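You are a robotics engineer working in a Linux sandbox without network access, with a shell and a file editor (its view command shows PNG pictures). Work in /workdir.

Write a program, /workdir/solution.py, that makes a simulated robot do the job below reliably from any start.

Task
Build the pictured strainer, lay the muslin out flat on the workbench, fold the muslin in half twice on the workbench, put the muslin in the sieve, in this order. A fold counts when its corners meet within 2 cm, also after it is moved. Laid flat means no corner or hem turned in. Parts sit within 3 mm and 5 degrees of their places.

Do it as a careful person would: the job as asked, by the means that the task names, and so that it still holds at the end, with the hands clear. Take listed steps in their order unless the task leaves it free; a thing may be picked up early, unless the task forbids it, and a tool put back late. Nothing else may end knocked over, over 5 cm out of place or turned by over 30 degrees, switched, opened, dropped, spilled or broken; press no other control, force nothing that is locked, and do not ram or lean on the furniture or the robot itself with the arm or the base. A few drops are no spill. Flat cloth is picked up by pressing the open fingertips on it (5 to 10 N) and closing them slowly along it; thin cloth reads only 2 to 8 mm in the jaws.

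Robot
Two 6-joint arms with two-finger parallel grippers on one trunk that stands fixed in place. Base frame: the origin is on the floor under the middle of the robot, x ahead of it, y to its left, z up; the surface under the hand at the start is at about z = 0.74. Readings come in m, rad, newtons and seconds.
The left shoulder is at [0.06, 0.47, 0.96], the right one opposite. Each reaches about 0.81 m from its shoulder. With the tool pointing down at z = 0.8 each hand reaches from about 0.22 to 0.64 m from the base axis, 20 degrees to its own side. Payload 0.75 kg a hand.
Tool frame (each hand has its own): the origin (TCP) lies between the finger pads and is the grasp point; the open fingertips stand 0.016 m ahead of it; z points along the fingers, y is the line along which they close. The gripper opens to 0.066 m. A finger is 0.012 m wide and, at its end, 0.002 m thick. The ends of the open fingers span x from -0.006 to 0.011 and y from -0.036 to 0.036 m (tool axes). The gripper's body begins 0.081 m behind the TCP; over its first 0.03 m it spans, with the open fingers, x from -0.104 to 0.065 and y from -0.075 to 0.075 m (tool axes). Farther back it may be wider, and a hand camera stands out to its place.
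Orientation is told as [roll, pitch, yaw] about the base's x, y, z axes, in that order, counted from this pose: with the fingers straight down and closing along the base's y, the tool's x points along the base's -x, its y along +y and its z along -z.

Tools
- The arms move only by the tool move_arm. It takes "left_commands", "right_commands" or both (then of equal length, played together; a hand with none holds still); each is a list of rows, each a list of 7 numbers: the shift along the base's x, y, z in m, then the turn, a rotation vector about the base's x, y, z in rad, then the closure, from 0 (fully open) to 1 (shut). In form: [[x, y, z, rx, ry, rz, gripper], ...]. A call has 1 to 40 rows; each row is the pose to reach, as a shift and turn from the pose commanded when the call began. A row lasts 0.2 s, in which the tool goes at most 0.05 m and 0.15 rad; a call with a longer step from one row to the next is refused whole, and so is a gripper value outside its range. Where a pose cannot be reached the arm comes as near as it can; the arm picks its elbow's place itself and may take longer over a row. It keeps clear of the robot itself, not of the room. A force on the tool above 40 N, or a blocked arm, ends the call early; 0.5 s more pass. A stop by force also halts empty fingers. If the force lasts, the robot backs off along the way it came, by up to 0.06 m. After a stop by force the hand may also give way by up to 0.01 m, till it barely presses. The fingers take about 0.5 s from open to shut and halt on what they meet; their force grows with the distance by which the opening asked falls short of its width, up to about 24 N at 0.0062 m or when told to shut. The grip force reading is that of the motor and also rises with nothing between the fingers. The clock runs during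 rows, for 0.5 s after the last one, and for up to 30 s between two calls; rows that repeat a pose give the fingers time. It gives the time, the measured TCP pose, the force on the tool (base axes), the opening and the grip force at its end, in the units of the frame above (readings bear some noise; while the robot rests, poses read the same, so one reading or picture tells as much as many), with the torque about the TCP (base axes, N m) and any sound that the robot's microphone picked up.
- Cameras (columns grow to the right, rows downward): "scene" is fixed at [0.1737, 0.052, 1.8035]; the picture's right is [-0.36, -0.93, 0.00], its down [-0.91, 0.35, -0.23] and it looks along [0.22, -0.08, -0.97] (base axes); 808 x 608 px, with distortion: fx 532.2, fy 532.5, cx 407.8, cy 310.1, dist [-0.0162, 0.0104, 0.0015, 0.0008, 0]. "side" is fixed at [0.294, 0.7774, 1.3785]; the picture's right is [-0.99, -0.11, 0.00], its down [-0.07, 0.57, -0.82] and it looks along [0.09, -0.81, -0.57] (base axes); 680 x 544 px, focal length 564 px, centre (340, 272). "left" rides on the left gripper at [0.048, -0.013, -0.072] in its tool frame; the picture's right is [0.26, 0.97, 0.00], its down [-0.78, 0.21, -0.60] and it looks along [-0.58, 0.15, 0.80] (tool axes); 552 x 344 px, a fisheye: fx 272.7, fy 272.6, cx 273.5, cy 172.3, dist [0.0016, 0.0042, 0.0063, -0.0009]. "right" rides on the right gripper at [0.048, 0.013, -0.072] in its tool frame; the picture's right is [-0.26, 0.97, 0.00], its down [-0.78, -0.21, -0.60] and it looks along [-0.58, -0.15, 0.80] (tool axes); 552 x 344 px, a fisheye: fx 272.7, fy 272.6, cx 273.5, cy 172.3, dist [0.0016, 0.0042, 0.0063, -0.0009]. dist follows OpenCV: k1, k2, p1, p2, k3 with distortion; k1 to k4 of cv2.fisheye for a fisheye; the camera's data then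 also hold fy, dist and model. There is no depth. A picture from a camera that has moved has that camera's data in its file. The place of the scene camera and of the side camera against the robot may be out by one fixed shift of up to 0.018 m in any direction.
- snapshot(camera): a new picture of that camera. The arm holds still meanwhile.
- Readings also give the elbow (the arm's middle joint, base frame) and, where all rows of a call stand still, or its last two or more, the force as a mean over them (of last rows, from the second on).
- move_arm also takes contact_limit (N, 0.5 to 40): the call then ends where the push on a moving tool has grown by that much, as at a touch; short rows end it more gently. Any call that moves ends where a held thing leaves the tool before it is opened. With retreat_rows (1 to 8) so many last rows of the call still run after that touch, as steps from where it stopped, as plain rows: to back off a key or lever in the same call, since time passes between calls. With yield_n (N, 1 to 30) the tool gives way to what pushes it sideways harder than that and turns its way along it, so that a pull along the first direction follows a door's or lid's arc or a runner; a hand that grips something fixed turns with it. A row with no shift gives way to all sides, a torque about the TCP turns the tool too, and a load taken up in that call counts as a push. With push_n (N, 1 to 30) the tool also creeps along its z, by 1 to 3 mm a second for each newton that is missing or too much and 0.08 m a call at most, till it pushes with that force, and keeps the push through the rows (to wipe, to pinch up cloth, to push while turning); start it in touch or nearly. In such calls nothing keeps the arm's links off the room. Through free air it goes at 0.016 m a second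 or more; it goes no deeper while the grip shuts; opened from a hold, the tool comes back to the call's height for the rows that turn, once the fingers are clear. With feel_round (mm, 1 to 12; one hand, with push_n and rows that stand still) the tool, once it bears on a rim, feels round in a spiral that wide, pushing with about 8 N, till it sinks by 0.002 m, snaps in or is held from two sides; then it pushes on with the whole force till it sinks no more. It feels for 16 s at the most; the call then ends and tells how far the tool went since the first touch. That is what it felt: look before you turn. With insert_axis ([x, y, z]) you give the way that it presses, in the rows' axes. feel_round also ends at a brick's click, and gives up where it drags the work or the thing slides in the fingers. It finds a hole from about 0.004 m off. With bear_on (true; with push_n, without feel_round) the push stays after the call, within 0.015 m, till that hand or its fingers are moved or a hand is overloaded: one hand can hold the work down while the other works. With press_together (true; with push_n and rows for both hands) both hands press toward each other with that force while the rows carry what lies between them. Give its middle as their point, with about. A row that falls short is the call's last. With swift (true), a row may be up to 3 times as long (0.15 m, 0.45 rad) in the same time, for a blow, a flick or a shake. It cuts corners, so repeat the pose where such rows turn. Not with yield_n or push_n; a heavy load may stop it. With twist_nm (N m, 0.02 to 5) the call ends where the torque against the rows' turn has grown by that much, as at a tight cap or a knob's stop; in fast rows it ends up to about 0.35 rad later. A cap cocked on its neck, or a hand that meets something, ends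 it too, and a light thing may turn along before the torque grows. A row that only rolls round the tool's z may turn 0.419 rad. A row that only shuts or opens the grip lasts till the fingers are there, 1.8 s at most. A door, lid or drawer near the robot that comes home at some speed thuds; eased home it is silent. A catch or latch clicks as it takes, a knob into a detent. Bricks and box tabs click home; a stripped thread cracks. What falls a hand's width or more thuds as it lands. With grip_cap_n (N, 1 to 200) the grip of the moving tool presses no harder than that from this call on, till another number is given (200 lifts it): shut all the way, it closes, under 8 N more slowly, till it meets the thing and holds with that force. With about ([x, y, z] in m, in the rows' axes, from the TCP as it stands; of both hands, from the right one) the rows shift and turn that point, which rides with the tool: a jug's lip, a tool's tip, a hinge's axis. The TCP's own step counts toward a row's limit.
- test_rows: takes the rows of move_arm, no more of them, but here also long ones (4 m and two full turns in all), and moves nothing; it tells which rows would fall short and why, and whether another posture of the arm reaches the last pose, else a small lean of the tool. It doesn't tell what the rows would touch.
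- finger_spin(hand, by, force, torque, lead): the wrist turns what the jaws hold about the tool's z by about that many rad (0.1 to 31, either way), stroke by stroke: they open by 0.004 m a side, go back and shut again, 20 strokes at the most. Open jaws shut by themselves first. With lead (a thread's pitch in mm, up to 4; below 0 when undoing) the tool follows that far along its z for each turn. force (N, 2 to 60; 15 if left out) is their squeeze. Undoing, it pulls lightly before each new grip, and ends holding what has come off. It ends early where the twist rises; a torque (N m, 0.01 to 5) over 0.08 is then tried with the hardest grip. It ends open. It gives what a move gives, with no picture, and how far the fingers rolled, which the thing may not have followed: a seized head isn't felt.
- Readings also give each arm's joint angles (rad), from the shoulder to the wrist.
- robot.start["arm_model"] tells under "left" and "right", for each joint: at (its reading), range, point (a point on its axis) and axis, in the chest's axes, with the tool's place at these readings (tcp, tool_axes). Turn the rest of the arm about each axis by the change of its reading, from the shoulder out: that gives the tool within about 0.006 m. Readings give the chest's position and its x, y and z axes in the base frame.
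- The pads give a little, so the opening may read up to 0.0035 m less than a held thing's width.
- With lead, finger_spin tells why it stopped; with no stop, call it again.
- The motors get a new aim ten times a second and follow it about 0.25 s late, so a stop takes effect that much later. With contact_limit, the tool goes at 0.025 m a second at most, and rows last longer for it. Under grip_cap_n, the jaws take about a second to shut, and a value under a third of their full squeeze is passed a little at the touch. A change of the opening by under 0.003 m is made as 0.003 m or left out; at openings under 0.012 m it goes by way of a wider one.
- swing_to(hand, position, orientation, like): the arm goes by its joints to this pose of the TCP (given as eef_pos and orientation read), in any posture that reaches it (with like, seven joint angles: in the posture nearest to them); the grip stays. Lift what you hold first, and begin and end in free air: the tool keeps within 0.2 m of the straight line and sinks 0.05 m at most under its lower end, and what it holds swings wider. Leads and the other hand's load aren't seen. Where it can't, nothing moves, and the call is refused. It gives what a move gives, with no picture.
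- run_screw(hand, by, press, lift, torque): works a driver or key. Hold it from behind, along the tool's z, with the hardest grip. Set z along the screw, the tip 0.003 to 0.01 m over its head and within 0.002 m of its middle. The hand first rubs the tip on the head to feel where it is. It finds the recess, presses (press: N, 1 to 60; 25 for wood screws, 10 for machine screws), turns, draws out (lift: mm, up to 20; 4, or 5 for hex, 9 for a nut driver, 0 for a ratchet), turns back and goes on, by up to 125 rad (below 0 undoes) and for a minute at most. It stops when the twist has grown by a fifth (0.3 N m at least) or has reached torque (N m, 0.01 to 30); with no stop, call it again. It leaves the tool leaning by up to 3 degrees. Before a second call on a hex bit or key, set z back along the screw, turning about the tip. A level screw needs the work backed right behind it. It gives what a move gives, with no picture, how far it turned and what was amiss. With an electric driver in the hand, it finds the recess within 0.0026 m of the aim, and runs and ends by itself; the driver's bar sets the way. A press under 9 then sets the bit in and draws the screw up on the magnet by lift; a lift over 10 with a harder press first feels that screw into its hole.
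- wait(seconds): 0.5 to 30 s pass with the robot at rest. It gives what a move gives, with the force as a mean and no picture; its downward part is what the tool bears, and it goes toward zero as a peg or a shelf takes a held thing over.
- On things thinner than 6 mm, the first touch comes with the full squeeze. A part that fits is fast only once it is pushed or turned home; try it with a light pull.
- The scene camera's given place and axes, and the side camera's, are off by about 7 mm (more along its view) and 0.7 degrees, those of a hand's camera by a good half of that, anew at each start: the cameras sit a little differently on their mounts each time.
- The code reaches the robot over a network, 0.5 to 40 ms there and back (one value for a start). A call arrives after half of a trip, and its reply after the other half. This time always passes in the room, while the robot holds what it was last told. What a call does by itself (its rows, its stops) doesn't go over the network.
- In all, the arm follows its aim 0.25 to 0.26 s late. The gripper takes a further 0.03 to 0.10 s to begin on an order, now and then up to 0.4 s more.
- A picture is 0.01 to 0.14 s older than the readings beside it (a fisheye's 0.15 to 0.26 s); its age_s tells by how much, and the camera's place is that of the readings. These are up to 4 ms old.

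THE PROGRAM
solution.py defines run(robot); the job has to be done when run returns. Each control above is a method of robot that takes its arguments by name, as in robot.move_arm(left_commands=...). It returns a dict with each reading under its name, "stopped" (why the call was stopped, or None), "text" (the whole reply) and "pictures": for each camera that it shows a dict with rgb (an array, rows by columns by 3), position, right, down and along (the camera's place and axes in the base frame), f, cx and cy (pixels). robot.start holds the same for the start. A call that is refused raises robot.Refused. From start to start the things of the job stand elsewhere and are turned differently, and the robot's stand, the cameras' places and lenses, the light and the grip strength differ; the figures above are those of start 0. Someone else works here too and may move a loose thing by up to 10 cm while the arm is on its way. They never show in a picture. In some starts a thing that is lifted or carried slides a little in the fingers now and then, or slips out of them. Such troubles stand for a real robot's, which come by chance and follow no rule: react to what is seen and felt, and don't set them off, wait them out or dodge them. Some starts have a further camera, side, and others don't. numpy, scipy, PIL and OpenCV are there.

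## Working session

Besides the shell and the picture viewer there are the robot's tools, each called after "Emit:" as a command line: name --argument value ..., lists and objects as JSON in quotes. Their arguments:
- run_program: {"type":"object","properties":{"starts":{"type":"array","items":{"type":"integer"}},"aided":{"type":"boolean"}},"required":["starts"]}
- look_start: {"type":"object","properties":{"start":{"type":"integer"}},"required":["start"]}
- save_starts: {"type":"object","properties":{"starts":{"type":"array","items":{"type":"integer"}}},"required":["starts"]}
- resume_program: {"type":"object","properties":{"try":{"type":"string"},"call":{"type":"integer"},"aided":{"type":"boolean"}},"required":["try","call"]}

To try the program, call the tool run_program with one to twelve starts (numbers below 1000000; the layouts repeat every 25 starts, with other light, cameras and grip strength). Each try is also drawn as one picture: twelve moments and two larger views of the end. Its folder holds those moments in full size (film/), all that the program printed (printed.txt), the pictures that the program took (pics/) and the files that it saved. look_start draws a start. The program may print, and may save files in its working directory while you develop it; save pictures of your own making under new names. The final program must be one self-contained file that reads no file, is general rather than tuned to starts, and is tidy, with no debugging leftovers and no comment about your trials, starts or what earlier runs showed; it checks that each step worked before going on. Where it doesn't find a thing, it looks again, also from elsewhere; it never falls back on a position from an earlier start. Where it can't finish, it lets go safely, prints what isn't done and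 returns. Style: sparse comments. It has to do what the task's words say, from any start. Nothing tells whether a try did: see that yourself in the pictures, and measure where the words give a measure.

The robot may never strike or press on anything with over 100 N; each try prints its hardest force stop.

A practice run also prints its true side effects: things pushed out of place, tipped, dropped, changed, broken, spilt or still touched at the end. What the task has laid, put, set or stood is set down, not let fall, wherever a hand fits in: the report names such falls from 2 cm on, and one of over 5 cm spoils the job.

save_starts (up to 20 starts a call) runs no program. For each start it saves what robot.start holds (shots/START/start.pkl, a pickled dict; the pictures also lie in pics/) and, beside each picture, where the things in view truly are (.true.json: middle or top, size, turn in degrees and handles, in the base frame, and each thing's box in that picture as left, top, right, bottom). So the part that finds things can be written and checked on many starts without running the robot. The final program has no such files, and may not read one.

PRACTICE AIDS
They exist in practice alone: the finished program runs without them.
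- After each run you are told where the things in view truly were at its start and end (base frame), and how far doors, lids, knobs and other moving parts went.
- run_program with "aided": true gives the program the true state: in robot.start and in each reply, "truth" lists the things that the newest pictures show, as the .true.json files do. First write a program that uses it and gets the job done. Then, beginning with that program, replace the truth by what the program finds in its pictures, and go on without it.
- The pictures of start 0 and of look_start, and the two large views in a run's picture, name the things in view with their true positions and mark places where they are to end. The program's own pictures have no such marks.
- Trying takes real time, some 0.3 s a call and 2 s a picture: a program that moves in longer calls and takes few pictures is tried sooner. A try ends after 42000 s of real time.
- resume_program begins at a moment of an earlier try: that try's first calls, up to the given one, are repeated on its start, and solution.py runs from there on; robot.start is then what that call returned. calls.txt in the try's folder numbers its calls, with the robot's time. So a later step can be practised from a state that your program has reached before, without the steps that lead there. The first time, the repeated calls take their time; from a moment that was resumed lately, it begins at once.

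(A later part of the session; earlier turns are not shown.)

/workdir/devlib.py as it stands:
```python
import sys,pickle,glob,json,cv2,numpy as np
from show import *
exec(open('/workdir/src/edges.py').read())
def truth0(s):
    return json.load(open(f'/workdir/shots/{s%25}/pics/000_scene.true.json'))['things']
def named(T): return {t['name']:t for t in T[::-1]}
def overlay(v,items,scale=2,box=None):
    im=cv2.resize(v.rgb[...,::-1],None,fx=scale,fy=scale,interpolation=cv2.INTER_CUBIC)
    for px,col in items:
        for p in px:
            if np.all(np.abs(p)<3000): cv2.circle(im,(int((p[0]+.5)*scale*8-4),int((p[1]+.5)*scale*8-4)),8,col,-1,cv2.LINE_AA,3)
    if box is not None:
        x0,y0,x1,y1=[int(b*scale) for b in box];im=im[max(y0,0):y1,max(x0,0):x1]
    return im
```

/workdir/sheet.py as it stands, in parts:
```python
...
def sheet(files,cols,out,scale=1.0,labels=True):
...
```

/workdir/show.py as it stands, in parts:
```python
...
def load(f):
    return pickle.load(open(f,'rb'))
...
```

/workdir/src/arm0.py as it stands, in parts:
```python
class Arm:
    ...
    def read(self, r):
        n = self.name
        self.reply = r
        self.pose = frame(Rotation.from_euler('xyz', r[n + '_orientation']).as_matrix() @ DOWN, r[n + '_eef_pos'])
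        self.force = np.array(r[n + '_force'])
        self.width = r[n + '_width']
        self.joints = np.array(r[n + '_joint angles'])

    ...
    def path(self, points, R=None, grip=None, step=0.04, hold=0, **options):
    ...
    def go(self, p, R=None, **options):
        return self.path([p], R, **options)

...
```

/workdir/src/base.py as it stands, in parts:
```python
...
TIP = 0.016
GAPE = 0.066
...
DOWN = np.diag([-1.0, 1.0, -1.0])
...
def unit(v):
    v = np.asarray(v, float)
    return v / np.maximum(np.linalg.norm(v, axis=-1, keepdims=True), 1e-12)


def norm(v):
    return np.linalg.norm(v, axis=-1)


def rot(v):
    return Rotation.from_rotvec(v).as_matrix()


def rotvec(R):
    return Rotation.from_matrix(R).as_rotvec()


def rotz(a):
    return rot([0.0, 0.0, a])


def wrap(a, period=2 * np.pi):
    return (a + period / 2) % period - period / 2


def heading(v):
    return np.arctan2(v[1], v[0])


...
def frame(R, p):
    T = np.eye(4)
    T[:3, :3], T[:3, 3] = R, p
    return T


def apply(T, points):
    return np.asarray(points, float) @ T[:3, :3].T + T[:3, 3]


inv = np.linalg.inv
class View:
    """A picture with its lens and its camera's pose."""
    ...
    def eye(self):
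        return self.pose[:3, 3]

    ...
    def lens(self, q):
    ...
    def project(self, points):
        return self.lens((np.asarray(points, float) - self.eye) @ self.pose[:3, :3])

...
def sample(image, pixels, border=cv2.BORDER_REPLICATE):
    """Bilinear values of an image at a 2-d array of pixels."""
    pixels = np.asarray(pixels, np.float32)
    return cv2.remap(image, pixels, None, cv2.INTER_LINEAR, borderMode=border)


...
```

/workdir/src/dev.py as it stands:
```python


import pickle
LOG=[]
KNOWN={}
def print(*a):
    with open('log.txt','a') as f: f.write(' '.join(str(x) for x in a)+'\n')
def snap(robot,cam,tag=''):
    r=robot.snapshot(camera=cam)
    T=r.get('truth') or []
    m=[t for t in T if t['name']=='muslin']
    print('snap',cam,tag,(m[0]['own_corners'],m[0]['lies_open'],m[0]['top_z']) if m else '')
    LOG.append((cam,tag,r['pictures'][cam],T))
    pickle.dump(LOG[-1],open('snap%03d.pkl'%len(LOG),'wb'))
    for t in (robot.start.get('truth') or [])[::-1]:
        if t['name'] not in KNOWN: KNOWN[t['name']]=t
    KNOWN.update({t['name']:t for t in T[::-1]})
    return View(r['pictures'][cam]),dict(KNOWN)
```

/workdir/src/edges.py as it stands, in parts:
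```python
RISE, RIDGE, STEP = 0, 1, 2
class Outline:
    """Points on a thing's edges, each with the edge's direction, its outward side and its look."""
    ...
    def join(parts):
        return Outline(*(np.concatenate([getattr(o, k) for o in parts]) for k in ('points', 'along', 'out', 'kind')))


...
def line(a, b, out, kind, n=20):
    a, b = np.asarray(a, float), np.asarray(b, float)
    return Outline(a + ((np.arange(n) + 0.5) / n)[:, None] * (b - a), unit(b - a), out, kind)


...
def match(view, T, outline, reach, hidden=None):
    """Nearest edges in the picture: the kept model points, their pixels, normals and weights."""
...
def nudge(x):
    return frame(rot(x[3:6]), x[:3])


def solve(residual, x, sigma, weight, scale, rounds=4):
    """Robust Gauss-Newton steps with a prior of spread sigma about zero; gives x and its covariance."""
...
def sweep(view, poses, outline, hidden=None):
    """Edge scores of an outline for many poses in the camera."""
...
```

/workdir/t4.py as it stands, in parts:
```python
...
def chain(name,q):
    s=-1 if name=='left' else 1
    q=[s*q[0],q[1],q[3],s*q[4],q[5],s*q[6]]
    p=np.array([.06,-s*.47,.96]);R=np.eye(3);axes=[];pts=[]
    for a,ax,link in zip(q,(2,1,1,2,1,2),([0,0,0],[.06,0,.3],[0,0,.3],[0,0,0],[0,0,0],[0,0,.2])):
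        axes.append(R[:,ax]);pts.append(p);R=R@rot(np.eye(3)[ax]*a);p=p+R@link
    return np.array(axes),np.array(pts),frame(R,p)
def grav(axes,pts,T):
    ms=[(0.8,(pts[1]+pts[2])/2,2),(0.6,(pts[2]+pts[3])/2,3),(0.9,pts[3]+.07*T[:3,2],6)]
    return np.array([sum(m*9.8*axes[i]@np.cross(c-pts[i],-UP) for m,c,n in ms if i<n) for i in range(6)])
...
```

View /workdir/v/a.png

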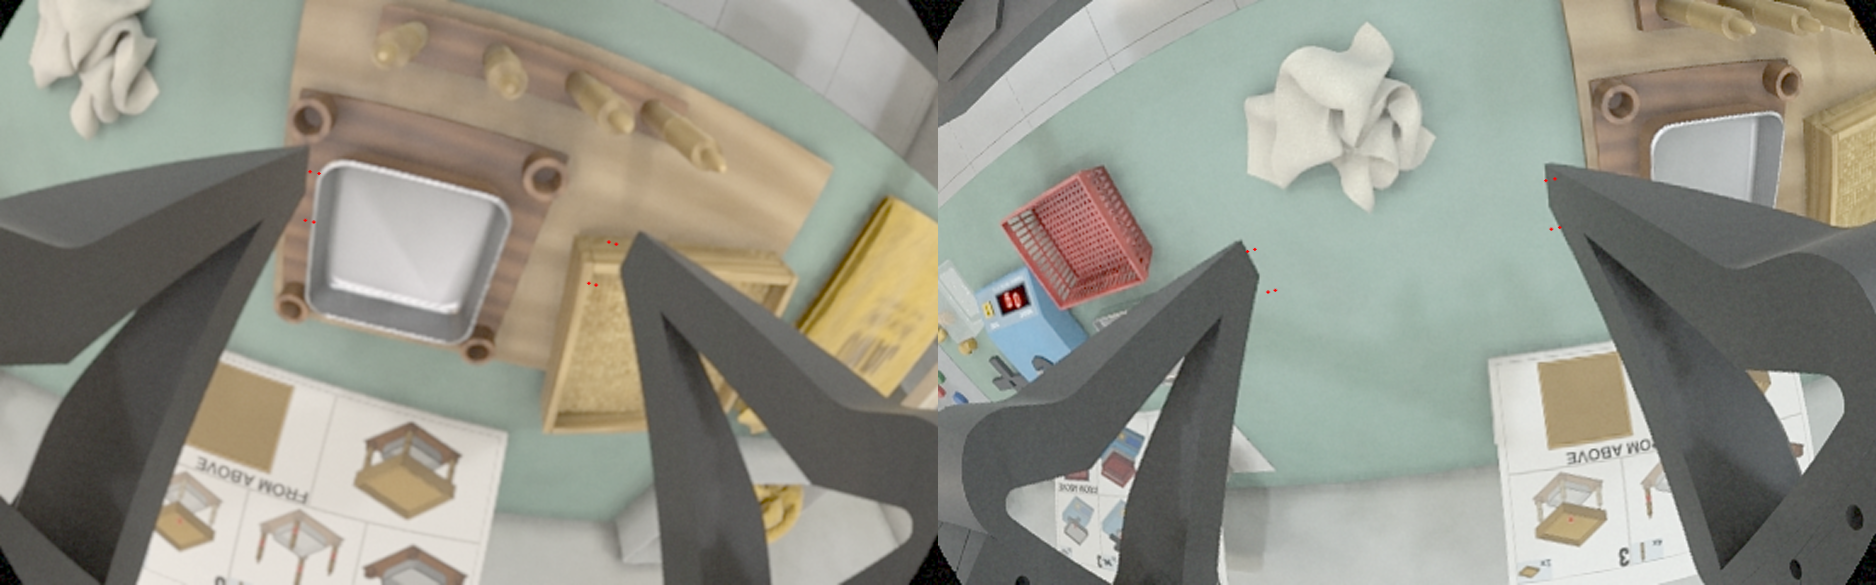

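```bash
cd /workdir; cat > t6.py <<'E'
from devlib import *
np.set_printoptions(linewidth=200,suppress=True)
def model(d,w):
    xa,xb,k2,k3,m,th,yo=d;parts=[]
    for s in(-1,1):
        y=s*(w/2+yo);L=.036
        parts+=[line([xa+.001,y,TIP],[xb-.001,y,TIP],[0,0,1],RISE,10),
         line([xa-k2*.002,y,TIP-.002],[xa-k2*L,y,TIP-L],[-1,0,0],RISE,24),
         line([xb+k3*.002,y+s*(th+m*.002),TIP-.002],[xb+k3*.025,y+s*(th+m*.025),TIP-.025],[1,0,0],RISE,20)]
    return Outline.join(parts)
d=np.array([-.006,.006,.2,.2,.35,.002,0]);sd=np.array([.001,.001,.2,.2,.2,.0003,.001])
G=[]
for h in ('left','right'):
    for s in range(25):
        st=load(f'shots/{s}/start.pkl');v=View(st['pictures'][h])
        pose=frame(Rotation.from_euler('xyz',st[h+'_orientation']).as_matrix()@DOWN,st[h+'_eef_pos'])
        G.append([h,s,[(v,st[h+'_width'])],inv(v.pose)@pose,np.zeros(6)])
for g in G:
    if g[0]=='right' and g[1] in(0,3,4,7):
        for k in(2,5,7,10):
            cam,tag,pic,T=load(f'runs/005_start{g[1]}/snap{k:03d}.pkl')
M=model(d,.066)
for g in G:
    v=g[2][0][0];r=np.arange(-.009,.0091,.001)
    xs=[np.r_[a,b,c,0,0,0] for a in r for b in r for c in r[::2]]
    sc=sweep(v,[frame(np.eye(3),x[:3])@g[3] for x in xs],M[::2]);g[4]=xs[np.argmax(sc)]
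sig=np.array([.003]*3+[.005]*3)
for it,reach in enumerate((12,10,8,8,6,6,4,3,2,2,2)):
    Hs=np.diag(1/sd**2)*.01;gs=np.zeros(len(d));keep=[];tot=[]
    for g in G:
        v,w=g[2][0];M=model(d,w);Ms=[model(d+e,w).points for e in np.eye(len(d))*1e-6]
        pts,px,n,wt=match(v,nudge(g[4])@g[3],M,reach)
        idx=np.array([np.argmin(norm(M.points-p)) for p in pts])
        f=lambda x,P:np.sum((v.lens(apply(nudge(x)@g[3],P))-px)*n,-1)
        e=f(g[4],pts);wt=wt/(1+(e/(.4*reach+.2))**2)**2
        A=np.stack([(f(g[4]+x,pts)-e)/1e-6 for x in np.eye(6)*1e-6],-1);B=np.stack([(f(g[4],P[idx])-e)/1e-6 for P in Ms],-1)
        Haa=A.T@(A*wt[:,None])+np.diag(1/sig**2);Hab=A.T@(B*wt[:,None]);ga=A.T@(wt*e)+g[4]/sig**2
        Hs+=B.T@(B*wt[:,None])-Hab.T@np.linalg.solve(Haa,Hab);gs+=B.T@(wt*e)-Hab.T@np.linalg.solve(Haa,ga)
        keep.append((Haa,Hab,ga));tot.append((np.abs(e)<.7).sum())
    dd=-np.linalg.solve(Hs,gs);d=d+dd
    for g,(Haa,Hab,ga) in zip(G,keep): g[4]=g[4]-np.linalg.solve(Haa,ga+Hab@dd)
    print(np.mean(tot).round(),np.min(tot),np.round(d,4))
X=np.array([g[4] for g in G])
for a in(X[:25],X[25:]):print('mean',(a.mean(0)*1000).round(1),'sd',(a.std(0)*1000).round(1))
for g in G:
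    if g[1] in(0,10,12):print(g[0],g[1],(-g[4][:3]*1000).round(1),np.degrees(-g[4][3:]).round(1))
sheet([overlay(g[2][0][0],[(g[2][0][0].lens(apply(nudge(g[4])@g[3],M.points)),(0,0,255))],1.7) for g in G[24::25]],2,'v/a.png',1.0,False)
E
time python3 t6.py
```

```text
27.0 11 [-0.0011  0.01    0.1814  0.2394  0.3107 -0.0027 -0.    ]
75.0 34 [-0.001   0.0098  0.1774  0.2489  0.3045 -0.003  -0.0002]
93.0 18 [-0.001   0.0099  0.1764  0.248   0.3121 -0.0033 -0.0002]
94.0 17 [-0.001   0.0099  0.1761  0.2473  0.3164 -0.0034 -0.0002]
94.0 21 [-0.001   0.0099  0.1762  0.2464  0.3179 -0.0034 -0.0002]
94.0 24 [-0.001   0.0099  0.1761  0.2458  0.3194 -0.0034 -0.0001]
94.0 24 [-0.001   0.0099  0.1771  0.2445  0.3223 -0.0034 -0.0001]
94.0 23 [-0.001   0.0099  0.1788  0.2432  0.3252 -0.0033 -0.0001]
93.0 25 [-0.0009  0.0098  0.1827  0.2415  0.3299 -0.003  -0.0001]
92.0 31 [-0.0009  0.0097  0.1861  0.2401  0.3326 -0.0027 -0.0001]
92.0 32 [-0.0009  0.0096  0.189   0.2392  0.334  -0.0025 -0.0001]
mean [ 0.1  1.6 -1.3 -3.   4.1  9.3] sd [2.6 2.4 5.  1.8 2.4 5.4]
mean [ 1.3 -1.5  0.7 -1.7 -4.4 -8.7] sd [2.1 1.6 4.3 1.  2.  3.2]
left 0 [ 4.9 -1.5  4.5] [ 0.3  0.1 -0.3]
left 10 [-0.6 -2.6  2. ] [ 0.1 -0.4 -0.6]
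left 12 [-1.5 -1.3 -2. ] [ 0.2 -0.2 -0.4]
right 0 [-0.   5.   3.2] [0.  0.3 0.7]
right 10 [ 1.4  3.7 -1.4] [0.1 0.1 0.8]
right 12 [-1.4 -2.  -2.5] [0.1 0.3 0.4]
real	0m7.413s
user	0m7.199s
sys	0m0.190s
```

```bash
cd /workdir; cat > t7.py <<'E'
from devlib import *
np.set_printoptions(linewidth=200,suppress=True)
exec(open('t4.py').read().split("res=load")[0].split("suppress=True)")[1])
for s in (0,10,12):
  out,st=load(f'runs/006_start{s}/cal.pkl')
  for name in ('left','right'):
    rows=[];prev=None
    sg=np.array([-1,1,1,-1,1,-1]) if name=='left' else 1
    for n,k,pose,aim,q,F,Tq in out:
        if n!=name: continue
        axes,pts,T=chain(name,q)
        J=np.vstack([np.cross(axes,T[:3,3]-pts).T,axes.T])
        dq=np.linalg.solve(J,np.r_[aim[:3,3]-pose[:3,3],rotvec(aim[:3,:3]@pose[:3,:3].T)])
        tau=J.T@np.r_[F,Tq]
        qq=q[[0,1,3,4,5,6]]*sg
        if prev is not None: rows.append((dq,qq-prev,grav(axes,pts,T),tau))
        prev=qq
    dq,mv,g,tau=[np.array(x) for x in zip(*rows)]
    if s==0 and name=='left':
        for a,b,c in zip(dq,mv,tau):print((a*1000).round(0),b.round(2),c.round(2))
    res=[]
    for i in range(6):
        A=np.c_[np.sign(mv[:,i]),np.ones(len(g)),g[:,i]-g[:,i].mean()];c=np.linalg.lstsq(A,dq[:,i],rcond=None)[0]
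        k=np.polyfit(dq[:,i],tau[:,i],1)
        res.append(f'{c[0]*1000:.0f}s{c[1]*1000:+.0f}{c[2]*1000:+.0f}g({np.std(A@c-dq[:,i])*1000:.1f}) k{k[0]:.0f}({np.std(dq[:,i]-(tau[:,i]-k[1])/k[0])*1000:.1f})')
    print(s,name,' | '.join(res))
E
time python3 t7.py
```

```text
[  4. -23.  -3.  -8.   1.   4.] [ 0.04 -0.12 -0.16 -0.1   0.18 -0.85] [-0.4   2.2   1.38  0.1  -0.24  0.04]
[-11. -18.  23.  23. -35. -13.] [ 0.2  -0.35  0.57  0.03 -0.14  1.57] [ 0.29 -0.01 -2.89 -0.05 -1.62 -0.03]
[-5. 12. -9. 10.  2. -5.] [-0.24  0.76 -1.21  0.11  0.43 -0.9 ] [-0.12  2.22  4.51 -0.1   3.49  0.03]
[ -6. -40.  31.  22. -23.  -6.] [ 0.18 -0.13  0.29  0.12  0.05  0.7 ] [ 0.02 -0.39 -3.95  0.09 -3.48 -0.03]
[ -6. -27.  13.  13. -14. -10.] [ 0.17 -0.16  0.19 -0.16 -0.08 -0.29] [-0.15 -0.26 -3.9  -0.09 -2.8   0.04]
[ -7.  15. -12.  13.   9.  -4.] [-0.42  0.06 -0.13  0.07  0.17 -0.34] [ 0.03  1.24  3.83 -0.09  2.3   0.05]
[ -8.  21.  -1.  22.  -3. -24.] [-0.17  0.05  0.37  0.35 -0.49 -0.01] [ 0.13 -1.65 -1.47  0.3  -0.06  0.01]
[ -4. -21.  -3.  12.  -1.  -7.] [ 0.31 -0.16 -0.04 -0.28  0.29  0.14] [-0.43  1.91  0.9  -0.19 -0.65  0.03]
[-12. -24.  21.  19. -24.  -9.] [-0.02 -0.18  0.19 -0.01 -0.16  0.45] [ 0.17  0.03 -3.31  0.19 -2.12 -0.02]
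[ 1. 16. -8. -1. -4.  0.] [ 0.17  0.08 -0.15 -0.41 -0.07 -0.73] [-0.56  0.67  2.75  0.3   1.99  0.04]
[ -6.  15. -13.  14.   1.   1.] [-0.39  0.33 -0.27  0.34  0.02  0.22] [ 0.18  1.55  4.27 -0.    2.62 -0.03]
[ -1. -29.   7.  14.  -5.  -8.] [ 0.41 -0.25  0.21  0.04  0.02 -0.03] [-0.    1.05 -1.15 -0.03 -1.63  0.03]
[-2.  4.  1. 12. -3.  3.] [ 0.03  0.28 -0.44 -0.15  0.24  0.14] [-0.34  1.12  3.99  0.11  2.96 -0.02]
[-12. -19.  24.  16. -25.  -5.] [-0.06 -0.6   0.79  0.08 -0.16  0.21] [ 0.14  0.08 -3.1  -0.03 -1.88 -0.01]
[  2.  12. -14.  -9.  -3.   3.] [-0.36  0.61 -0.64  0.17 -0.43 -1.36] [ 0.47  1.19  4.08 -0.14  2.98 -0.  ]
0 left 2s-5+0g(4.4) k-27(9.1) | 23s-6-5g(4.1) k6(163.5) | 12s+5+1g(7.9) k-201(7.0) | 2s+11-35g(8.9) k1(143.5) | 7s-9+31g(9.9) k137(11.7) | 0s-5-0g(7.1) k-0(1387.1)
0 right 1s+5+0g(3.1) k-16(30.6) | 18s-10-0g(9.0) k-23(66.6) | 3s-6-42g(8.8) k-148(18.2) | -1s-10-39g(8.0) k-5(28.8) | 2s+3+39g(7.4) k95(21.2) | 3s+5-0g(6.1) k-3(8.7)
10 left 1s-8+0g(4.6) k-18(21.9) | 18s-3-3g(9.6) k-0(2535.2) | 10s+9+8g(7.3) k-197(9.9) | 3s+14-38g(4.9) k-13(14.6) | 9s-14+23g(8.4) k60(33.0) | -2s-11-0g(7.0) k3(12.6)
10 right 1s+3+0g(4.2) k-22(18.0) | 23s-11-3g(7.9) k37(20.3) | 9s-9-28g(11.7) k-168(18.7) | -0s-8-57g(8.6) k1(253.8) | 3s+3+15g(8.5) k99(30.6) | 2s+6+0g(7.1) k-0(395.3)
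12 left 3s-8+0g(4.3) k-42(9.1) | 20s-11-5g(7.8) k29(48.6) | 8s+17-91g(15.2) k-122(22.6) | 4s+17-41g(6.9) k-7(20.5) | 7s-17+53g(11.6) k118(16.5) | -4s-8-0g(6.5) k2(14.2)
12 right 1s+4+0g(3.1) k27(15.6) | 21s-7-2g(4.9) k23(75.7) | 5s-12-23g(6.7) k-357(7.9) | 0s-11-33g(7.9) k-9(17.6) | 4s+3+40g(5.4) k-28(112.1) | 3s+3-0g(4.8) k-2(15.9)
real	0m0.479s
user	0m0.621s
sys	0m0.037s
```

```bash
cd /workdir; cat > src/exp3.py <<'E'

def run(robot):
    L,R=Arm(robot,'left'),Arm(robot,'right')
    out=[]
    R.go([0.35,-0.3,1.0],DOWN)
    p=np.array([0.42,-0.25,0.93])
    r=robot.swing_to(hand='right',position=list(p),orientation=[0,0,0.5]);R.read(r);print(r['text'][:50],R.p,r['right_orientation'],r['clock'])
    R.aim=frame(rotz(0.5)@DOWN,p)
    out.append(('swing',R.pose.copy(),R.aim.copy(),R.joints.copy(),R.force.copy()))
    for tag,d in (('z',[0,0,-.004]),('r',[.0034,.002,0]),('t',[-.002,.0034,0])):
        for k in [1,2,3,4,5,6,7,8,7,6,5,4,3,2,1,0]:
            R.go(p+k*np.array(d));out.append((tag,R.pose.copy(),R.aim.copy(),R.joints.copy(),R.force.copy()))
    r=robot.wait(seconds=3);R.read(r);out.append(('wait',R.pose.copy(),R.aim.copy(),R.joints.copy(),R.force.copy()))
    rng=np.random.default_rng(0)
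    for k in range(24):
        t=p+rng.uniform(-1,1,3)*[.1,.1,.06];a=R.aim[:3,3].copy()
        R.path([t-unit(t-a)*.02,t-unit(t-a)*.006,t],step=.04);out.append(('rnd',R.pose.copy(),R.aim.copy(),R.joints.copy(),R.force.copy()))
    pickle.dump(out,open('hy.pkl','wb'))
E
cat src/base.py src/arm0.py src/dev.py src/exp3.py > solution.py
```

```text
(no output)
```

Emit:
run_program --starts '[1,19]'

```text
start 1: the program ran to its end; ended at 77 s after 75 calls; force stops 0; side effects: none; picture: runs/007_start1/film.png
truly, at the start (base frame, m): bamboo leg middle [0.395, 0.148, 0.81], turned 85.0 degrees; bamboo leg middle [0.391, 0.088, 0.81], turned 85.0 degrees; bamboo leg middle [0.386, 0.028, 0.81], turned 85.0 degrees; bamboo leg middle [0.381, -0.032, 0.81], turned 85.0 degrees; sieve middle [0.58, 0.251, 0.772], turned -92.0 degrees; muslin middle [0.426, -0.311, 0.761], its own corners [[0.517, -0.313, 0.748], [0.454, -0.26, 0.741], [0.347, -0.268, 0.742], [0.426, -0.421, 0.747]], 22% lying open; workbench top [0.63, -0.288, 0.74], turned 85.0 degrees; sieve top [0.58, 0.251, 0.772], turned 88.0 degrees; parts board middle [0.518, 0.108, 0.75], turned -95.0 degrees; drip stand middle [0.543, -0.015, 0.771], turned -95.0 degrees
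truly, at the end (base frame, m): bamboo leg middle [0.395, 0.148, 0.81], turned 85.0 degrees; bamboo leg middle [0.391, 0.088, 0.81], turned 85.0 degrees; bamboo leg middle [0.386, 0.028, 0.81], turned 85.0 degrees; bamboo leg middle [0.381, -0.032, 0.81], turned 85.0 degrees; sieve middle [0.58, 0.251, 0.772], turned -92.0 degrees; muslin middle [0.426, -0.311, 0.761], its own corners [[0.517, -0.313, 0.748], [0.454, -0.26, 0.741], [0.347, -0.268, 0.742], [0.426, -0.421, 0.747]], 22% lying open; workbench top [0.63, -0.288, 0.74], turned 85.0 degrees; sieve top [0.58, 0.251, 0.772], turned 88.0 degrees; parts board middle [0.518, 0.108, 0.75], turned -95.0 degrees; drip stand middle [0.543, -0.015, 0.771], turned -95.0 degrees

start 19: the program ran to its end; ended at 78 s after 75 calls; force stops 0; side effects: none; picture: runs/007_start19/film.png
truly, at the start (base frame, m): bamboo leg middle [0.32, 0.198, 0.81], turned 91.0 degrees; bamboo leg middle [0.322, 0.138, 0.81], turned 91.0 degrees; bamboo leg middle [0.323, 0.078, 0.81], turned 91.0 degrees; bamboo leg middle [0.325, 0.018, 0.81], turned 91.0 degrees; sieve middle [0.454, 0.321, 0.772], turned 2.0 degrees; muslin middle [0.422, -0.214, 0.755], its own corners [[0.539, -0.203, 0.743], [0.473, -0.141, 0.741], [0.364, -0.128, 0.744], [0.36, -0.345, 0.742]], 37% lying open; workbench top [0.6, -0.21, 0.74], turned 91.0 degrees; sieve top [0.454, 0.321, 0.772], turned -178.0 degrees; parts board middle [0.446, 0.171, 0.75], turned -89.0 degrees; drip stand middle [0.484, 0.052, 0.771], turned -89.0 degrees
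truly, at the end (base frame, m): bamboo leg middle [0.32, 0.198, 0.81], turned 91.0 degrees; bamboo leg middle [0.322, 0.138, 0.81], turned 91.0 degrees; bamboo leg middle [0.323, 0.078, 0.81], turned 91.0 degrees; bamboo leg middle [0.325, 0.018, 0.81], turned 91.0 degrees; sieve middle [0.454, 0.321, 0.772], turned 2.0 degrees; muslin middle [0.422, -0.214, 0.755], its own corners [[0.539, -0.203, 0.743], [0.473, -0.141, 0.741], [0.364, -0.128, 0.744], [0.36, -0.345, 0.742]], 37% lying open; workbench top [0.6, -0.21, 0.74], turned 91.0 degrees; sieve top [0.454, 0.321, 0.772], turned -178.0 degrees; drip stand middle [0.484, 0.052, 0.771], turned -89.0 degrees; parts board middle [0.446, 0.171, 0.75], turned -89.0 degrees; basket middle [0.39, -0.586, 0.765], turned -89.0 degrees
```

```bash
cd /workdir; cat > t8.py <<'E'
from devlib import *
np.set_printoptions(linewidth=200,suppress=True)
exec(open('t4.py').read().split("res=load")[0].split("suppress=True)")[1])
for s in (1,19):
    out=load(f'runs/007_start{s}/hy.pkl');prev=None;rows=[]
    for n,(tag,pose,aim,q,F) in enumerate(out):
        axes,pts,T=chain('right',q)
        J=np.vstack([np.cross(axes,T[:3,3]-pts).T,axes.T])
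        dq=np.linalg.solve(J,np.r_[aim[:3,3]-pose[:3,3],rotvec(aim[:3,:3]@pose[:3,:3].T)])
        qq=q[[0,1,3,4,5,6]];mv=qq-(qq if prev is None else prev);prev=qq
        if s==1 and (tag!='rnd') and (n<33 or n%2): print(tag,((aim-pose)[:3,3]*1000).round(1),(dq*1000).round(0).astype(int),(mv*1000).round(0).astype(int),F)
        if tag=='rnd': rows.append((dq,mv,grav(axes,pts,T)))
    dq,mv,g=[np.array(x) for x in zip(*rows)];res=[]
    for i in range(6):
        A=np.c_[np.sign(mv[:,i]),np.ones(len(g))];c=np.linalg.lstsq(A,dq[:,i],rcond=None)[0]
        res.append(f'{c[0]*1000:.0f}s{c[1]*1000:+.0f}({np.std(A@c-dq[:,i])*1000:.1f})')
    print(s,' | '.join(res))
E
python3 t8.py; grep clock runs/007_start1/log.txt
```

```text
swing [4.3 4.6 4.4] [  4  -1 -15   1  -7  -5] [0 0 0 0 0 0] [-7.8 -6.1 -0.8]
z [2.5 3.4 3.3] [  4  -5  -5  -1 -11  -1] [ 0  9 -4  0 -7  0] [-8.2 -5.9  0.3]
z [0.3 1.4 0.5] [ 3 -3  3  0 -9 -2] [  1   3   0   0 -13   0] [ 0.3 -0.5  3.9]
z [0.1 1.2 0.6] [ 2 -3  2  0 -6 -2] [  0   6   7   0 -14   0] [2.2 0.6 4.8]
z [ 0.2  1.1 -0.1] [ 2 -2  3  0 -8 -3] [ 0  3  5  0 -9  0] [2.5 1.9 5.4]
z [0.4 1.1 0.2] [ 2 -2  2  0 -7 -3] [  0   5   9   0 -14   0] [2.2 1.8 4.7]
z [-0.5  0.5  0.9] [ 2 -6  6  0 -7 -3] [  0   9   2   0 -12  -2] [2.1 0.7 4.7]
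z [-1.1  0.4  0.6] [ 2 -7  9  0 -9  0] [  0   7   5   0 -11   0] [1.7 1.3 4.4]
z [-0.3  0.9  0.2] [ 2 -4  5  0 -8  1] [  0   4   9   0 -12   0] [1.3 2.1 4.2]
z [0.3 1.1 4.4] [  2 -11   1  -1  -2  -1] [0 0 0 0 3 0] [-4.3 -1.9 -0.3]
z [2.  2.1 8.6] [  2 -16  -7  -1   2   0] [0 0 0 0 9 0] [-6.6 -3.7 -2.3]
z [ 2.8  2.5 11.4] [  2 -22  -9   0   2  -1] [ 0  0 -4  0 12  0] [-6.3 -4.  -2.9]
z [ 3.1  2.7 13.8] [  1 -27  -9   0   3  -2] [ 0  0 -5  0 11  0] [-5.8 -3.5 -3.8]
z [ 3.5  3.  16.1] [  2 -33  -9   0   2  -1] [ 0  0 -7  0 12  0] [-4.  -2.4 -5.1]
z [ 3.5  3.  18.1] [  2 -38  -8   0   1  -1] [ 0  0 -7  0 12  0] [-2.4 -1.6 -5.2]
z [ 3.6  2.6 20. ] [  1 -43  -7   0   2  -2] [ 0  0 -9  0 13  0] [-1.5 -1.  -6.6]
z [ 3.7  2.9 20.9] [  2 -45  -8   0   1   1] [ 0 -2 -7  0 13 -2] [-0.4  0.2 -7. ]
r [ 4.6  3.8 18.1] [  2 -33 -16   0   4   1] [  0   0 -12   0   4  -2] [-2.8 -1.2 -6.4]
r [ 3.7  3.4 12.6] [  2 -19 -16   1   4   1] [  0   0 -19   0   7   0] [-5.1 -3.5 -3.8]
r [2.8 2.8 6.9] [  3  -6 -15  -1   4   2] [  0   0 -21   0   7   0] [-9.4 -5.2 -3. ]
r [2.  2.1 4.5] [ 2 -6 -7 -1 -2  1] [  0  12 -24   0  10   0] [-10.5  -5.9  -2.1]
r [2.  2.2 4.8] [ 2 -6 -8 -1 -1  1] [  0  12 -21   0   7   0] [-11.5  -7.   -2.3]
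r [1.6 2.  5.3] [ 2 -8 -7 -1 -1  2] [  0  14 -20   0   6   0] [-12.4  -7.3  -1.8]
r [1.6 1.8 4.5] [ 2 -6 -6 -1 -2  1] [  0  13 -21   0   8   0] [-12.3  -6.6  -2.8]
r [2.6 2.3 4.8] [  2  -3 -12  -1   1   1] [  0   8 -15   0   6   0] [-10.8  -6.9  -2.7]
r [1.  1.3 7.2] [  2 -18   2  -1  -8   1] [0 2 8 0 0 0] [6.7 4.4 1.8]
r [ 0.7  1.2 12.2] [  1 -31   5   0  -8   0] [ 0  0 16  0 -7  0] [9.9 4.9 1.9]
r [ 1.8  1.9 18.5] [  2 -44   3   0  -6   1] [ 0  0 25  0 -9  0] [13.6  8.4  0.5]
r [ 1.4  1.7 18.3] [  2 -45   5   0  -7   1] [  0 -12  17   0  -7   0] [13.3  8.1 -0.2]
r [ 1.1  1.6 18.2] [  2 -46   6   0  -7   1] [  0 -11  16   0  -5   0] [11.8  6.9  0.5]
r [ 0.9  1.6 17.2] [  2 -45   7   0  -8   1] [  0 -14  19   0  -6   0] [12.9  6.6 -0.8]
r [ 1.2  1.9 17.1] [  2 -44   5   0  -7   1] [  0 -14  23   0  -8   0] [11.3  6.7  0.2]
r [ 1.1  1.7 17. ] [  2 -44   6   0  -7   1] [  0 -12  15   0  -6   0] [12.8  6.8 -0.5]
t [ 1.2  2.6 16.8] [  4 -42   3   0  -7   5] [7 0 2 0 0 7] [ 9.7  4.8 -2. ]
t [ 1.3  2.9 16.8] [  4 -41   2   0  -7   3] [10  0  0  0  0  9] [ 5.3  3.8 -1.8]
t [ 1.5  3.4 17. ] [  5 -40  -1  -1  -5   5] [7 0 0 0 0 9] [ 5.1  2.8 -3.1]
t [ 2.   3.6 17.1] [  4 -38  -4   0  -3   5] [10  0  0  0  0  8] [10.8  6.7 -1.3]
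t [ 3.6  0.9 16.8] [ -3 -38  -2   0  -4  -4] [-2  0  0  0  0  2] [ 0.5  0.6 -5.4]
t [ 3.1  1.1 16.9] [ -1 -39  -2  -2  -4  -3] [ -9   0   0   0   0 -10] [ 3.1  3.2 -3.8]
t [ 2.8  0.2 16.8] [ -3 -42   3  -1  -7  -3] [ -9   0   0   0   0 -10] [ 6.4  4.7 -2.5]
t [ 2.6  0.2 17.1] [ -2 -42   2  -2  -5  -3] [-11   0   0   0   0  -9] [ 9.9  6.2 -1.2]
wait [ 2.4 -0.2 16.8] [ -3 -43   4  -1  -7  -4] [0 0 0 0 0 0] [ 8.8  5.1 -1.5]
1 3s+1(2.5) | 17s-23(4.7) | 6s-6(5.9) | -1s-2(0.9) | 4s-1(4.1) | 4s+1(2.9)
19 3s-0(1.6) | 15s-19(8.3) | 6s-6(4.2) | -1s-1(0.9) | 2s+3(3.5) | 3s+2(1.7)
clock: 2.3
```

```bash
cd /workdir
cat > src/arm.py <<'E'


HAND = 0.2
UPPER, FORE, KINK = np.hypot(0.06, 0.3), 0.3, np.arctan2(0.06, 0.3)
LOW = np.array([-2.9, -1.7, 0.45, -2.9, -1.7, -2.9])
HIGH = np.array([2.9, 1.19, 2.95, 2.9, 2.1, 2.9])
STICTION = np.array([3.0, 18.0, 7.0, 1.0, 4.0, 3.5]) * 1e-3
PAD = np.array([0.0025, 0.0, 0.0])


def spin(axis, a):
    c, s = np.cos(a), np.sin(a)
    return np.array([[c, 0, s], [0, 1, 0], [-s, 0, c]] if axis == 1 else [[c, -s, 0], [s, c, 0], [0, 0, 1]])


def between(A, B, t):
    return frame(rot(t * rotvec(B[:3, :3] @ A[:3, :3].T)) @ A[:3, :3], A[:3, 3] + t * (B[:3, 3] - A[:3, 3]))


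def apart(A, B):
    return norm(B[:3, 3] - A[:3, 3]), norm(rotvec(B[:3, :3] @ A[:3, :3].T))


def shifted(T, d):
    return frame(T[:3, :3], T[:3, 3] + d)


class Arm:
    """One arm's kinematics and state. Poses are those of the pads' middle, with the joints' errors taken out."""

    def __init__(self, name, start):
        self.name, self.side = name, 1 if name == 'left' else -1
        self.shoulder = np.array(start['arm_model'][name]['point'][1]) + start['chest position']
        self.errors = np.zeros(6)
        self.drag = np.zeros(6)
        self.read(start)
        self.grip = float(np.clip(1 - self.width / GAPE, 0, 1))
        self.mount = self.nominal = inv(self.pose) @ View(start['pictures'][name]).pose

    def read(self, reply):
        n, s = self.name, -self.side
        told = frame(Rotation.from_euler('xyz', reply[n + '_orientation']).as_matrix() @ DOWN, reply[n + '_eef_pos'])
        joints = np.array(reply[n + '_joint angles'])[[0, 1, 3, 4, 5, 6]] * [s, 1, 1, s, 1, s]
        self.q = self.ik(shifted(told, told[:3, :3] @ PAD), joints)
        if np.abs(self.q - joints).max() > 0.02:
            self.q = joints
        self.force = np.array(reply[n + '_force'])
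        self.width = reply[n + '_width']

    def chain(self, q):
        """Shoulder, elbow and wrist points, and the tool's pose."""
        R = spin(2, q[0]) @ spin(1, q[1])
        elbow = self.shoulder + R @ [0.06, 0.0, 0.3]
        R = R @ spin(1, q[2])
        wrist = elbow + FORE * R[:, 2]
        R = R @ spin(2, q[3]) @ spin(1, q[4]) @ spin(2, q[5])
        return np.array([self.shoulder, elbow, wrist]), frame(R, wrist + R @ (PAD + [0, 0, HAND]))

    def fk(self, q):
        return self.chain(q)[1]

    def ik(self, T, near=None):
        near = np.zeros(6) if near is None else near
        w = apply(T, -PAD - [0, 0, HAND]) - self.shoulder
        bend = np.arccos(np.clip((w @ w - UPPER ** 2 - FORE ** 2) / (2 * UPPER * FORE), -1, 1))
        lift = np.arctan2(np.hypot(w[0], w[1]), w[2]) - np.arctan2(FORE * np.sin(bend), UPPER + FORE * np.cos(bend))
        M = (spin(2, heading(w)) @ spin(1, lift + bend)).T @ T[:3, :3]
        pitch, roll = np.arccos(np.clip(M[2, 2], -1, 1)), np.arctan2(M[1, 2], M[0, 2])
        if abs(wrap(roll - near[3])) > np.pi / 2:
            pitch, roll = -pitch, roll + np.pi
        roll = near[3] + wrap(roll - near[3])
        twist = heading(((spin(2, roll) @ spin(1, pitch)).T @ M)[:, 0])
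        return np.array([heading(w), lift - KINK, bend + KINK, roll, pitch, near[5] + wrap(twist - near[5])])

    def reaches(self, T, margin=0.0):
        q = self.ik(T) - self.errors
        return bool(np.all(q > LOW + margin) and np.all(q < HIGH - margin) and (q[4] > 0.3 or abs(q[3]) < 0.3))

    @property
    def pose(self):
        return self.fk(self.q + self.errors)

    @property
    def p(self):
        return self.pose[:3, 3]

    @property
    def tip(self):
        return apply(self.pose, [0, 0, TIP])

    def sag(self, q):
        """How far the command must lead the joints against gravity."""
        joints, T = self.chain(q)
        out = np.hypot(*(np.vstack([joints, T[:3, 3]]) - self.shoulder)[:, :2].T)
        hand = 0.65 * out[2] + 0.35 * out[3]
        return -np.array([0, 0.032 * out[1] + 0.013 * out[2] + 0.04 * hand, 0.006 * out[2] + 0.018 * hand - 0.024 * out[1], 0, 0, 0])

    def commands(self, poses):
        """Poses to command so that the hand passes through these; also the last joint command and friction state."""
        q, drag, out = self.q, self.drag, []
        first = self.q + self.sag(q) + STICTION * drag
        for T in [None, *poses]:
            if T is not None:
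                goal = self.ik(T, q + self.errors) - self.errors
                moving = np.abs(goal - q) > 0.0012
                drag, q = np.where(moving, np.sign(goal - q), drag), np.where(moving, goal, q)
            c = q + self.sag(q) + STICTION * drag
            C = self.fk(c)
            out.append(shifted(C, -C[:3, :3] @ PAD))
        return out, c, first

    def bearing(self, p):
        return heading(np.asarray(p)[:2] - self.shoulder[:2])

    def hold(self, tip, yaw=None, lean=0.0, most=1.3):
        """Pose with the fingertips at a point and the closing line level, leaning out no more than the reach needs."""
        yaw = self.bearing(tip) if yaw is None else yaw
        out = 1.0 if abs(wrap(yaw - self.bearing(tip))) <= np.pi / 2 else -1.0
        for a in np.arange(lean, max(most, lean) + 0.001, 0.03):
            R = spin(2, yaw) @ spin(1, -out * a) @ DOWN
            T = frame(R, tip - TIP * R[:, 2])
            if self.reaches(T):
                break
        return T

    def body(self, q):
        """Balls that cover the arm and hand: middles and radii."""
        joints, T = self.chain(q)
        t = np.linspace(0, 1, 7)[:, None]
        hand = [[0, 0, 0], [0, 0, -0.05], [0, 0, -0.1], [0, 0, -0.15], [-0.08, 0, -0.1], [0.05, 0, -0.085],
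                [0, 0.055, -0.1], [0, -0.055, -0.1]]
        balls = np.vstack([joints[0] + t * (joints[1] - joints[0]), joints[1] + t * (joints[2] - joints[1]), apply(T, hand)])
        return balls, np.array([0.06] * 7 + [0.045] * 7 + [0.02, 0.04, 0.055, 0.05, 0.04, 0.025, 0.03, 0.03])

    def hides(self, eye, points, q=None):
        """Which points the arm hides from an eye."""
        balls, radii = self.body(self.q + self.errors if q is None else q)
        ray = np.asarray(points) - eye
        t = np.clip((balls - eye) @ ray.T / np.sum(ray * ray, -1), 0, 1)
        return np.any(norm(eye + t[..., None] * ray - balls[:, None]) < radii[:, None], 0)


class Rig:
    """Moves the arms and takes pictures."""

    def __init__(self, robot):
        self.robot = robot
        self.left, self.right = self.arms = Arm('left', robot.start), Arm('right', robot.start)
        self.scene_pose = None

    def other(self, arm):
        return self.left if arm is self.right else self.right

    def take(self, reply):
        for arm in self.arms:
            arm.read(reply)
        return reply

    def play(self, plans, grips=None, **options):
        """Plays one pose a row for each arm in plans; grips gives closures by row."""
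        grips = grips or {}
        total = len(next(iter(plans.values())))
        for k in range(0, total, 30):
            aims = {arm: arm.commands(poses[k:k + 30]) for arm, poses in plans.items()}
            rows = {arm: [] for arm in plans}
            for i in range(min(30, total - k)):
                steps = [apart(*a[0][i:i + 2]) for a in aims.values()]
                stride = 3 if options.get('swift') else 1
                n = int(np.ceil(max(max(d / 0.049, w / 0.147, 1e-3) for d, w in steps) / stride))
                for arm, (line_, _, _) in aims.items():
                    arm.grip = float(grips[arm][k + i]) if arm in grips else arm.grip
                    for j in range(1, n + 1):
                        T = between(line_[i], line_[i + 1], j / n)
                        rows[arm].append(np.r_[(T - line_[0])[:3, 3], rotvec(T[:3, :3] @ line_[0][:3, :3].T), arm.grip])
            reply = self.send(rows, options)
            for arm, (_, last, first) in aims.items():
                arm.drag = np.clip((last - arm.q - arm.sag(arm.q)) / STICTION, -1, 1)
                if reply['stopped'] or 'push_n' in options:
                    arm.drag = np.zeros(6)
            if reply['stopped']:
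                break
        return reply

    def send(self, rows, options):
        base = {arm: np.zeros(7) for arm in rows}
        for k in range(0, len(next(iter(rows.values()))), 40):
            part = {arm.name + '_commands': [[*map(float, r[:3] - base[arm][:3]),
                                              *map(float, rotvec(rot(r[3:6]) @ rot(base[arm][3:6]).T)), float(r[6])]
                                             for r in lines[k:k + 40]] for arm, lines in rows.items()}
            reply = self.take(self.robot.move_arm(**part, **options))
            if reply['stopped']:
                break
            base = {arm: lines[k:k + 40][-1] for arm, lines in rows.items()}
        return reply

    def move(self, paths, step=0.04, grip=None, rest=0, **options):
        """Leads each arm in paths through its poses; the arms pass them together and ease into the last."""
        paths = {arm: [arm.pose, *poses] for arm, poses in paths.items()}
        count = len(next(iter(paths.values())))
        spans = [max(max(d / step, w / 0.125, 1e-6) for d, w in (apart(*p[i:i + 2]) for p in paths.values()))
                 for i in range(count - 1)]
        marks = np.r_[0, np.cumsum(spans)]
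        ease = [e for e in (0.5, 0.12) if e < 0.7 * marks[-1] and e * step > 0.002]
        top = marks[-1] - (ease[0] if ease else 0)
        times = [*np.linspace(0, top, int(np.ceil(top)) + 1)[1:], *(marks[-1] - np.array([*ease[1:], 0] if ease else []))]
        times += [marks[-1]] * rest
        index = np.clip(np.searchsorted(marks, times) - 1, 0, count - 2)
        plans = {arm: [between(p[i], p[i + 1], (t - marks[i]) / spans[i]) for i, t in zip(index, times)]
                 for arm, p in paths.items()}
        return self.play(plans, None if grip is None else {arm: [grip] * len(times) for arm in plans}, **options)

    def go(self, arm, *poses, **options):
        return self.move({arm: poses}, **options)

    def settle(self, goals, within=0.001, tries=3):
        """Corrects what is left between the hands and their goals."""
        for _ in range(tries):
            off = {arm: [T] for arm, T in goals.items() if apart(arm.pose, T)[0] > within or apart(arm.pose, T)[1] > 12 * within}
            if not off:
                break
            self.move(off)

    def jaws(self, widths, rows=1, **options):
        """Opens or shuts hands to these widths, evenly over so many rows."""
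        ramps = {arm: np.linspace(arm.grip, np.clip(1 - w / GAPE, 0, 1), rows + 1)[1:] for arm, w in widths.items()}
        for arm, ramp in ramps.items():
            arm.grip = float(ramp[-1])
        return self.send({arm: [np.r_[np.zeros(6), g] for g in ramp] for arm, ramp in ramps.items()}, options)

    def wait(self, seconds):
        return self.take(self.robot.wait(seconds=seconds))

    def look(self, arm=None):
        """A picture from a hand's camera or the scene camera, with the camera's calibrated pose."""
        name = arm.name if arm else 'scene'
        view = View(self.robot.snapshot(camera=name)['pictures'][name])
        if arm:
            view.pose = arm.pose @ arm.mount
        elif self.scene_pose is not None:
            view.pose = self.scene_pose
        return view
E
cat > t9.py <<'E'
from devlib import *
np.set_printoptions(linewidth=200,suppress=True)
def tone(v,P,r=1):
    px=v.project(np.array(P));im=cv2.blur(v.rgb.astype(np.float32),(3,3));c=np.median(sample(im,px[None])[0],0)+8
    return np.array([np.log(c[0]/c[1]),np.log(c[2]/c[1]),np.log(c[1])])
rows=[]
for s in range(25):
    st=load(f'shots/{s}/start.pkl');T=named(truth0(s));S=frame(rotz(np.radians(T['drip stand']['yaw']+90)),[*T['drip stand']['centre'][:2],0.748])
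    for cam in('scene','left','right'):
        v=View(st['pictures'][cam]);im=cv2.blur(v.rgb.astype(np.float32),(3,3))+8
        f=np.dstack([np.log(im[...,0]/im[...,1]),np.log(im[...,2]/im[...,1]),np.log(im[...,1])]).reshape(-1,3)
        g=f[(f[:,0]<-.13)&(f[:,1]<.05)&(f[:,2]>4.2)];b=np.median(g,0)
        if cam=='scene':
            m=np.array(T['muslin']['centre']);sv=np.array(T['sieve']['centre'])
            P=np.array([[a,b_,0] for a in np.linspace(-.04,.04,7) for b_ in np.linspace(-.04,.04,7)])
            rows.append(np.r_[s,b,tone(v,apply(S,[[a,-.088,.006] for a in np.linspace(-.05,.05,9)]+[[.088,a,.006] for a in np.linspace(-.05,.05,9)]))-b,tone(v,apply(S,P*.5+[-.16,.27,0]))-b,tone(v,sv+P)-b,tone(v,m+P)-b])
print('s bench(3) stand board sieve cloth');print(np.array(rows).round(2))
E
python3 t9.py
```

```text
s bench(3) stand board sieve cloth
[[ 0.   -0.2  -0.14  5.01  0.43 -0.04 -0.52  0.18  0.13 -0.58  0.37 -0.37  0.01  0.23 -0.01  0.1 ]
 [ 1.   -0.14 -0.17  5.09  0.38 -0.08 -0.29  0.34 -0.21 -0.12  0.35 -0.36 -0.01  0.03 -0.01 -0.03]
 [ 2.   -0.25 -0.08  5.07  0.45 -0.07 -0.52  0.38 -0.26 -0.09  0.26  0.06 -0.52  0.23  0.    0.03]
 [ 3.   -0.17 -0.18  5.03  0.39 -0.01 -0.55  0.35 -0.23 -0.11  0.37 -0.42 -0.05  0.21 -0.02  0.03]
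 [ 4.   -0.15 -0.19  4.97  0.42 -0.01 -0.33  0.19  0.14 -0.41  0.36 -0.39  0.03  0.2  -0.01  0.24]
 [ 5.   -0.19 -0.15  4.93  0.38 -0.01 -0.31  0.35 -0.19  0.08  0.36 -0.35  0.07  0.23 -0.01  0.15]
 [ 6.   -0.2  -0.13  5.12  0.37 -0.1  -0.19  0.35 -0.18 -0.17  0.17  0.04 -0.37  0.21 -0.02  0.23]
 [ 7.   -0.19 -0.12  5.24  0.25  0.01 -0.41  0.34 -0.23 -0.15  0.35 -0.37 -0.03  0.21 -0.01  0.2 ]
 [ 8.   -0.19 -0.15  4.99  0.46 -0.08 -0.53  0.18  0.11 -1.06  0.37 -0.4   0.05  0.23  0.07 -0.23]
 [ 9.   -0.16 -0.14  5.13  0.36 -0.03 -0.39  0.16  0.11 -0.61  0.37 -0.38 -0.05  0.22 -0.    0.15]
 [10.   -0.17 -0.16  5.02  0.52 -0.16 -0.73  0.39 -0.28 -0.36  0.37 -0.43 -0.01  0.25  0.    0.19]
 [11.   -0.2  -0.17  4.71  0.35  0.01 -0.37  0.36 -0.18  0.07  0.38 -0.35  0.12  0.22 -0.02  0.21]
 [12.   -0.14 -0.15  5.15  0.17 -0.02 -0.56  0.36 -0.24 -0.15  0.36 -0.4   0.04  0.21 -0.01  0.19]
 [13.   -0.15 -0.18  5.06  0.36 -0.11 -0.32  0.21  0.07 -1.23  0.37 -0.4   0.03  0.22 -0.01  0.2 ]
 [14.   -0.14 -0.19  5.04  0.48 -0.07 -0.4   0.36 -0.18  0.12  0.38 -0.34  0.12  0.24  0.    0.29]
 [15.   -0.14 -0.2   4.88  0.33 -0.01 -0.36  0.38 -0.19 -0.14  0.39 -0.37  0.05  0.24 -0.    0.4 ]
 [16.   -0.18 -0.16  4.84  0.35 -0.01 -0.31  0.17  0.15 -0.49  0.37 -0.38  0.1   0.22 -0.01  0.26]
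 [17.   -0.19 -0.17  4.98  0.41 -0.08 -0.38  0.36 -0.19 -0.1   0.37 -0.36  0.11  0.24 -0.02  0.2 ]
 [18.   -0.2  -0.13  4.98  0.43 -0.06 -0.45  0.36 -0.23 -0.15  0.36 -0.36  0.05  0.22 -0.01  0.15]
 [19.   -0.17 -0.13  4.85  0.46 -0.09 -0.36  0.37 -0.21 -0.42  0.39 -0.4   0.01  0.18  0.11 -0.46]
 [20.   -0.2  -0.13  4.87  0.46 -0.11 -0.25  0.36 -0.26  0.27  0.38 -0.4   0.21  0.23 -0.02  0.26]
 [21.   -0.18 -0.19  4.94  0.45 -0.06 -0.24  0.34 -0.16  0.05  0.36 -0.31  0.11  0.03 -0.01  0.05]
 [22.   -0.15 -0.15  4.89  0.41 -0.04 -0.4   0.36 -0.21 -0.01  0.38 -0.4  -0.02  0.22 -0.    0.23]
 [23.   -0.16 -0.13  5.02  0.3   0.03 -0.49  0.18  0.12 -0.43  0.37 -0.35  0.03  0.22  0.05 -0.51]
 [24.   -0.18 -0.13  4.94  0.48 -0.09 -0.37  0.24  0.1  -0.62  0.38 -0.39  0.05  0.23 -0.01 -0.2 ]]
```

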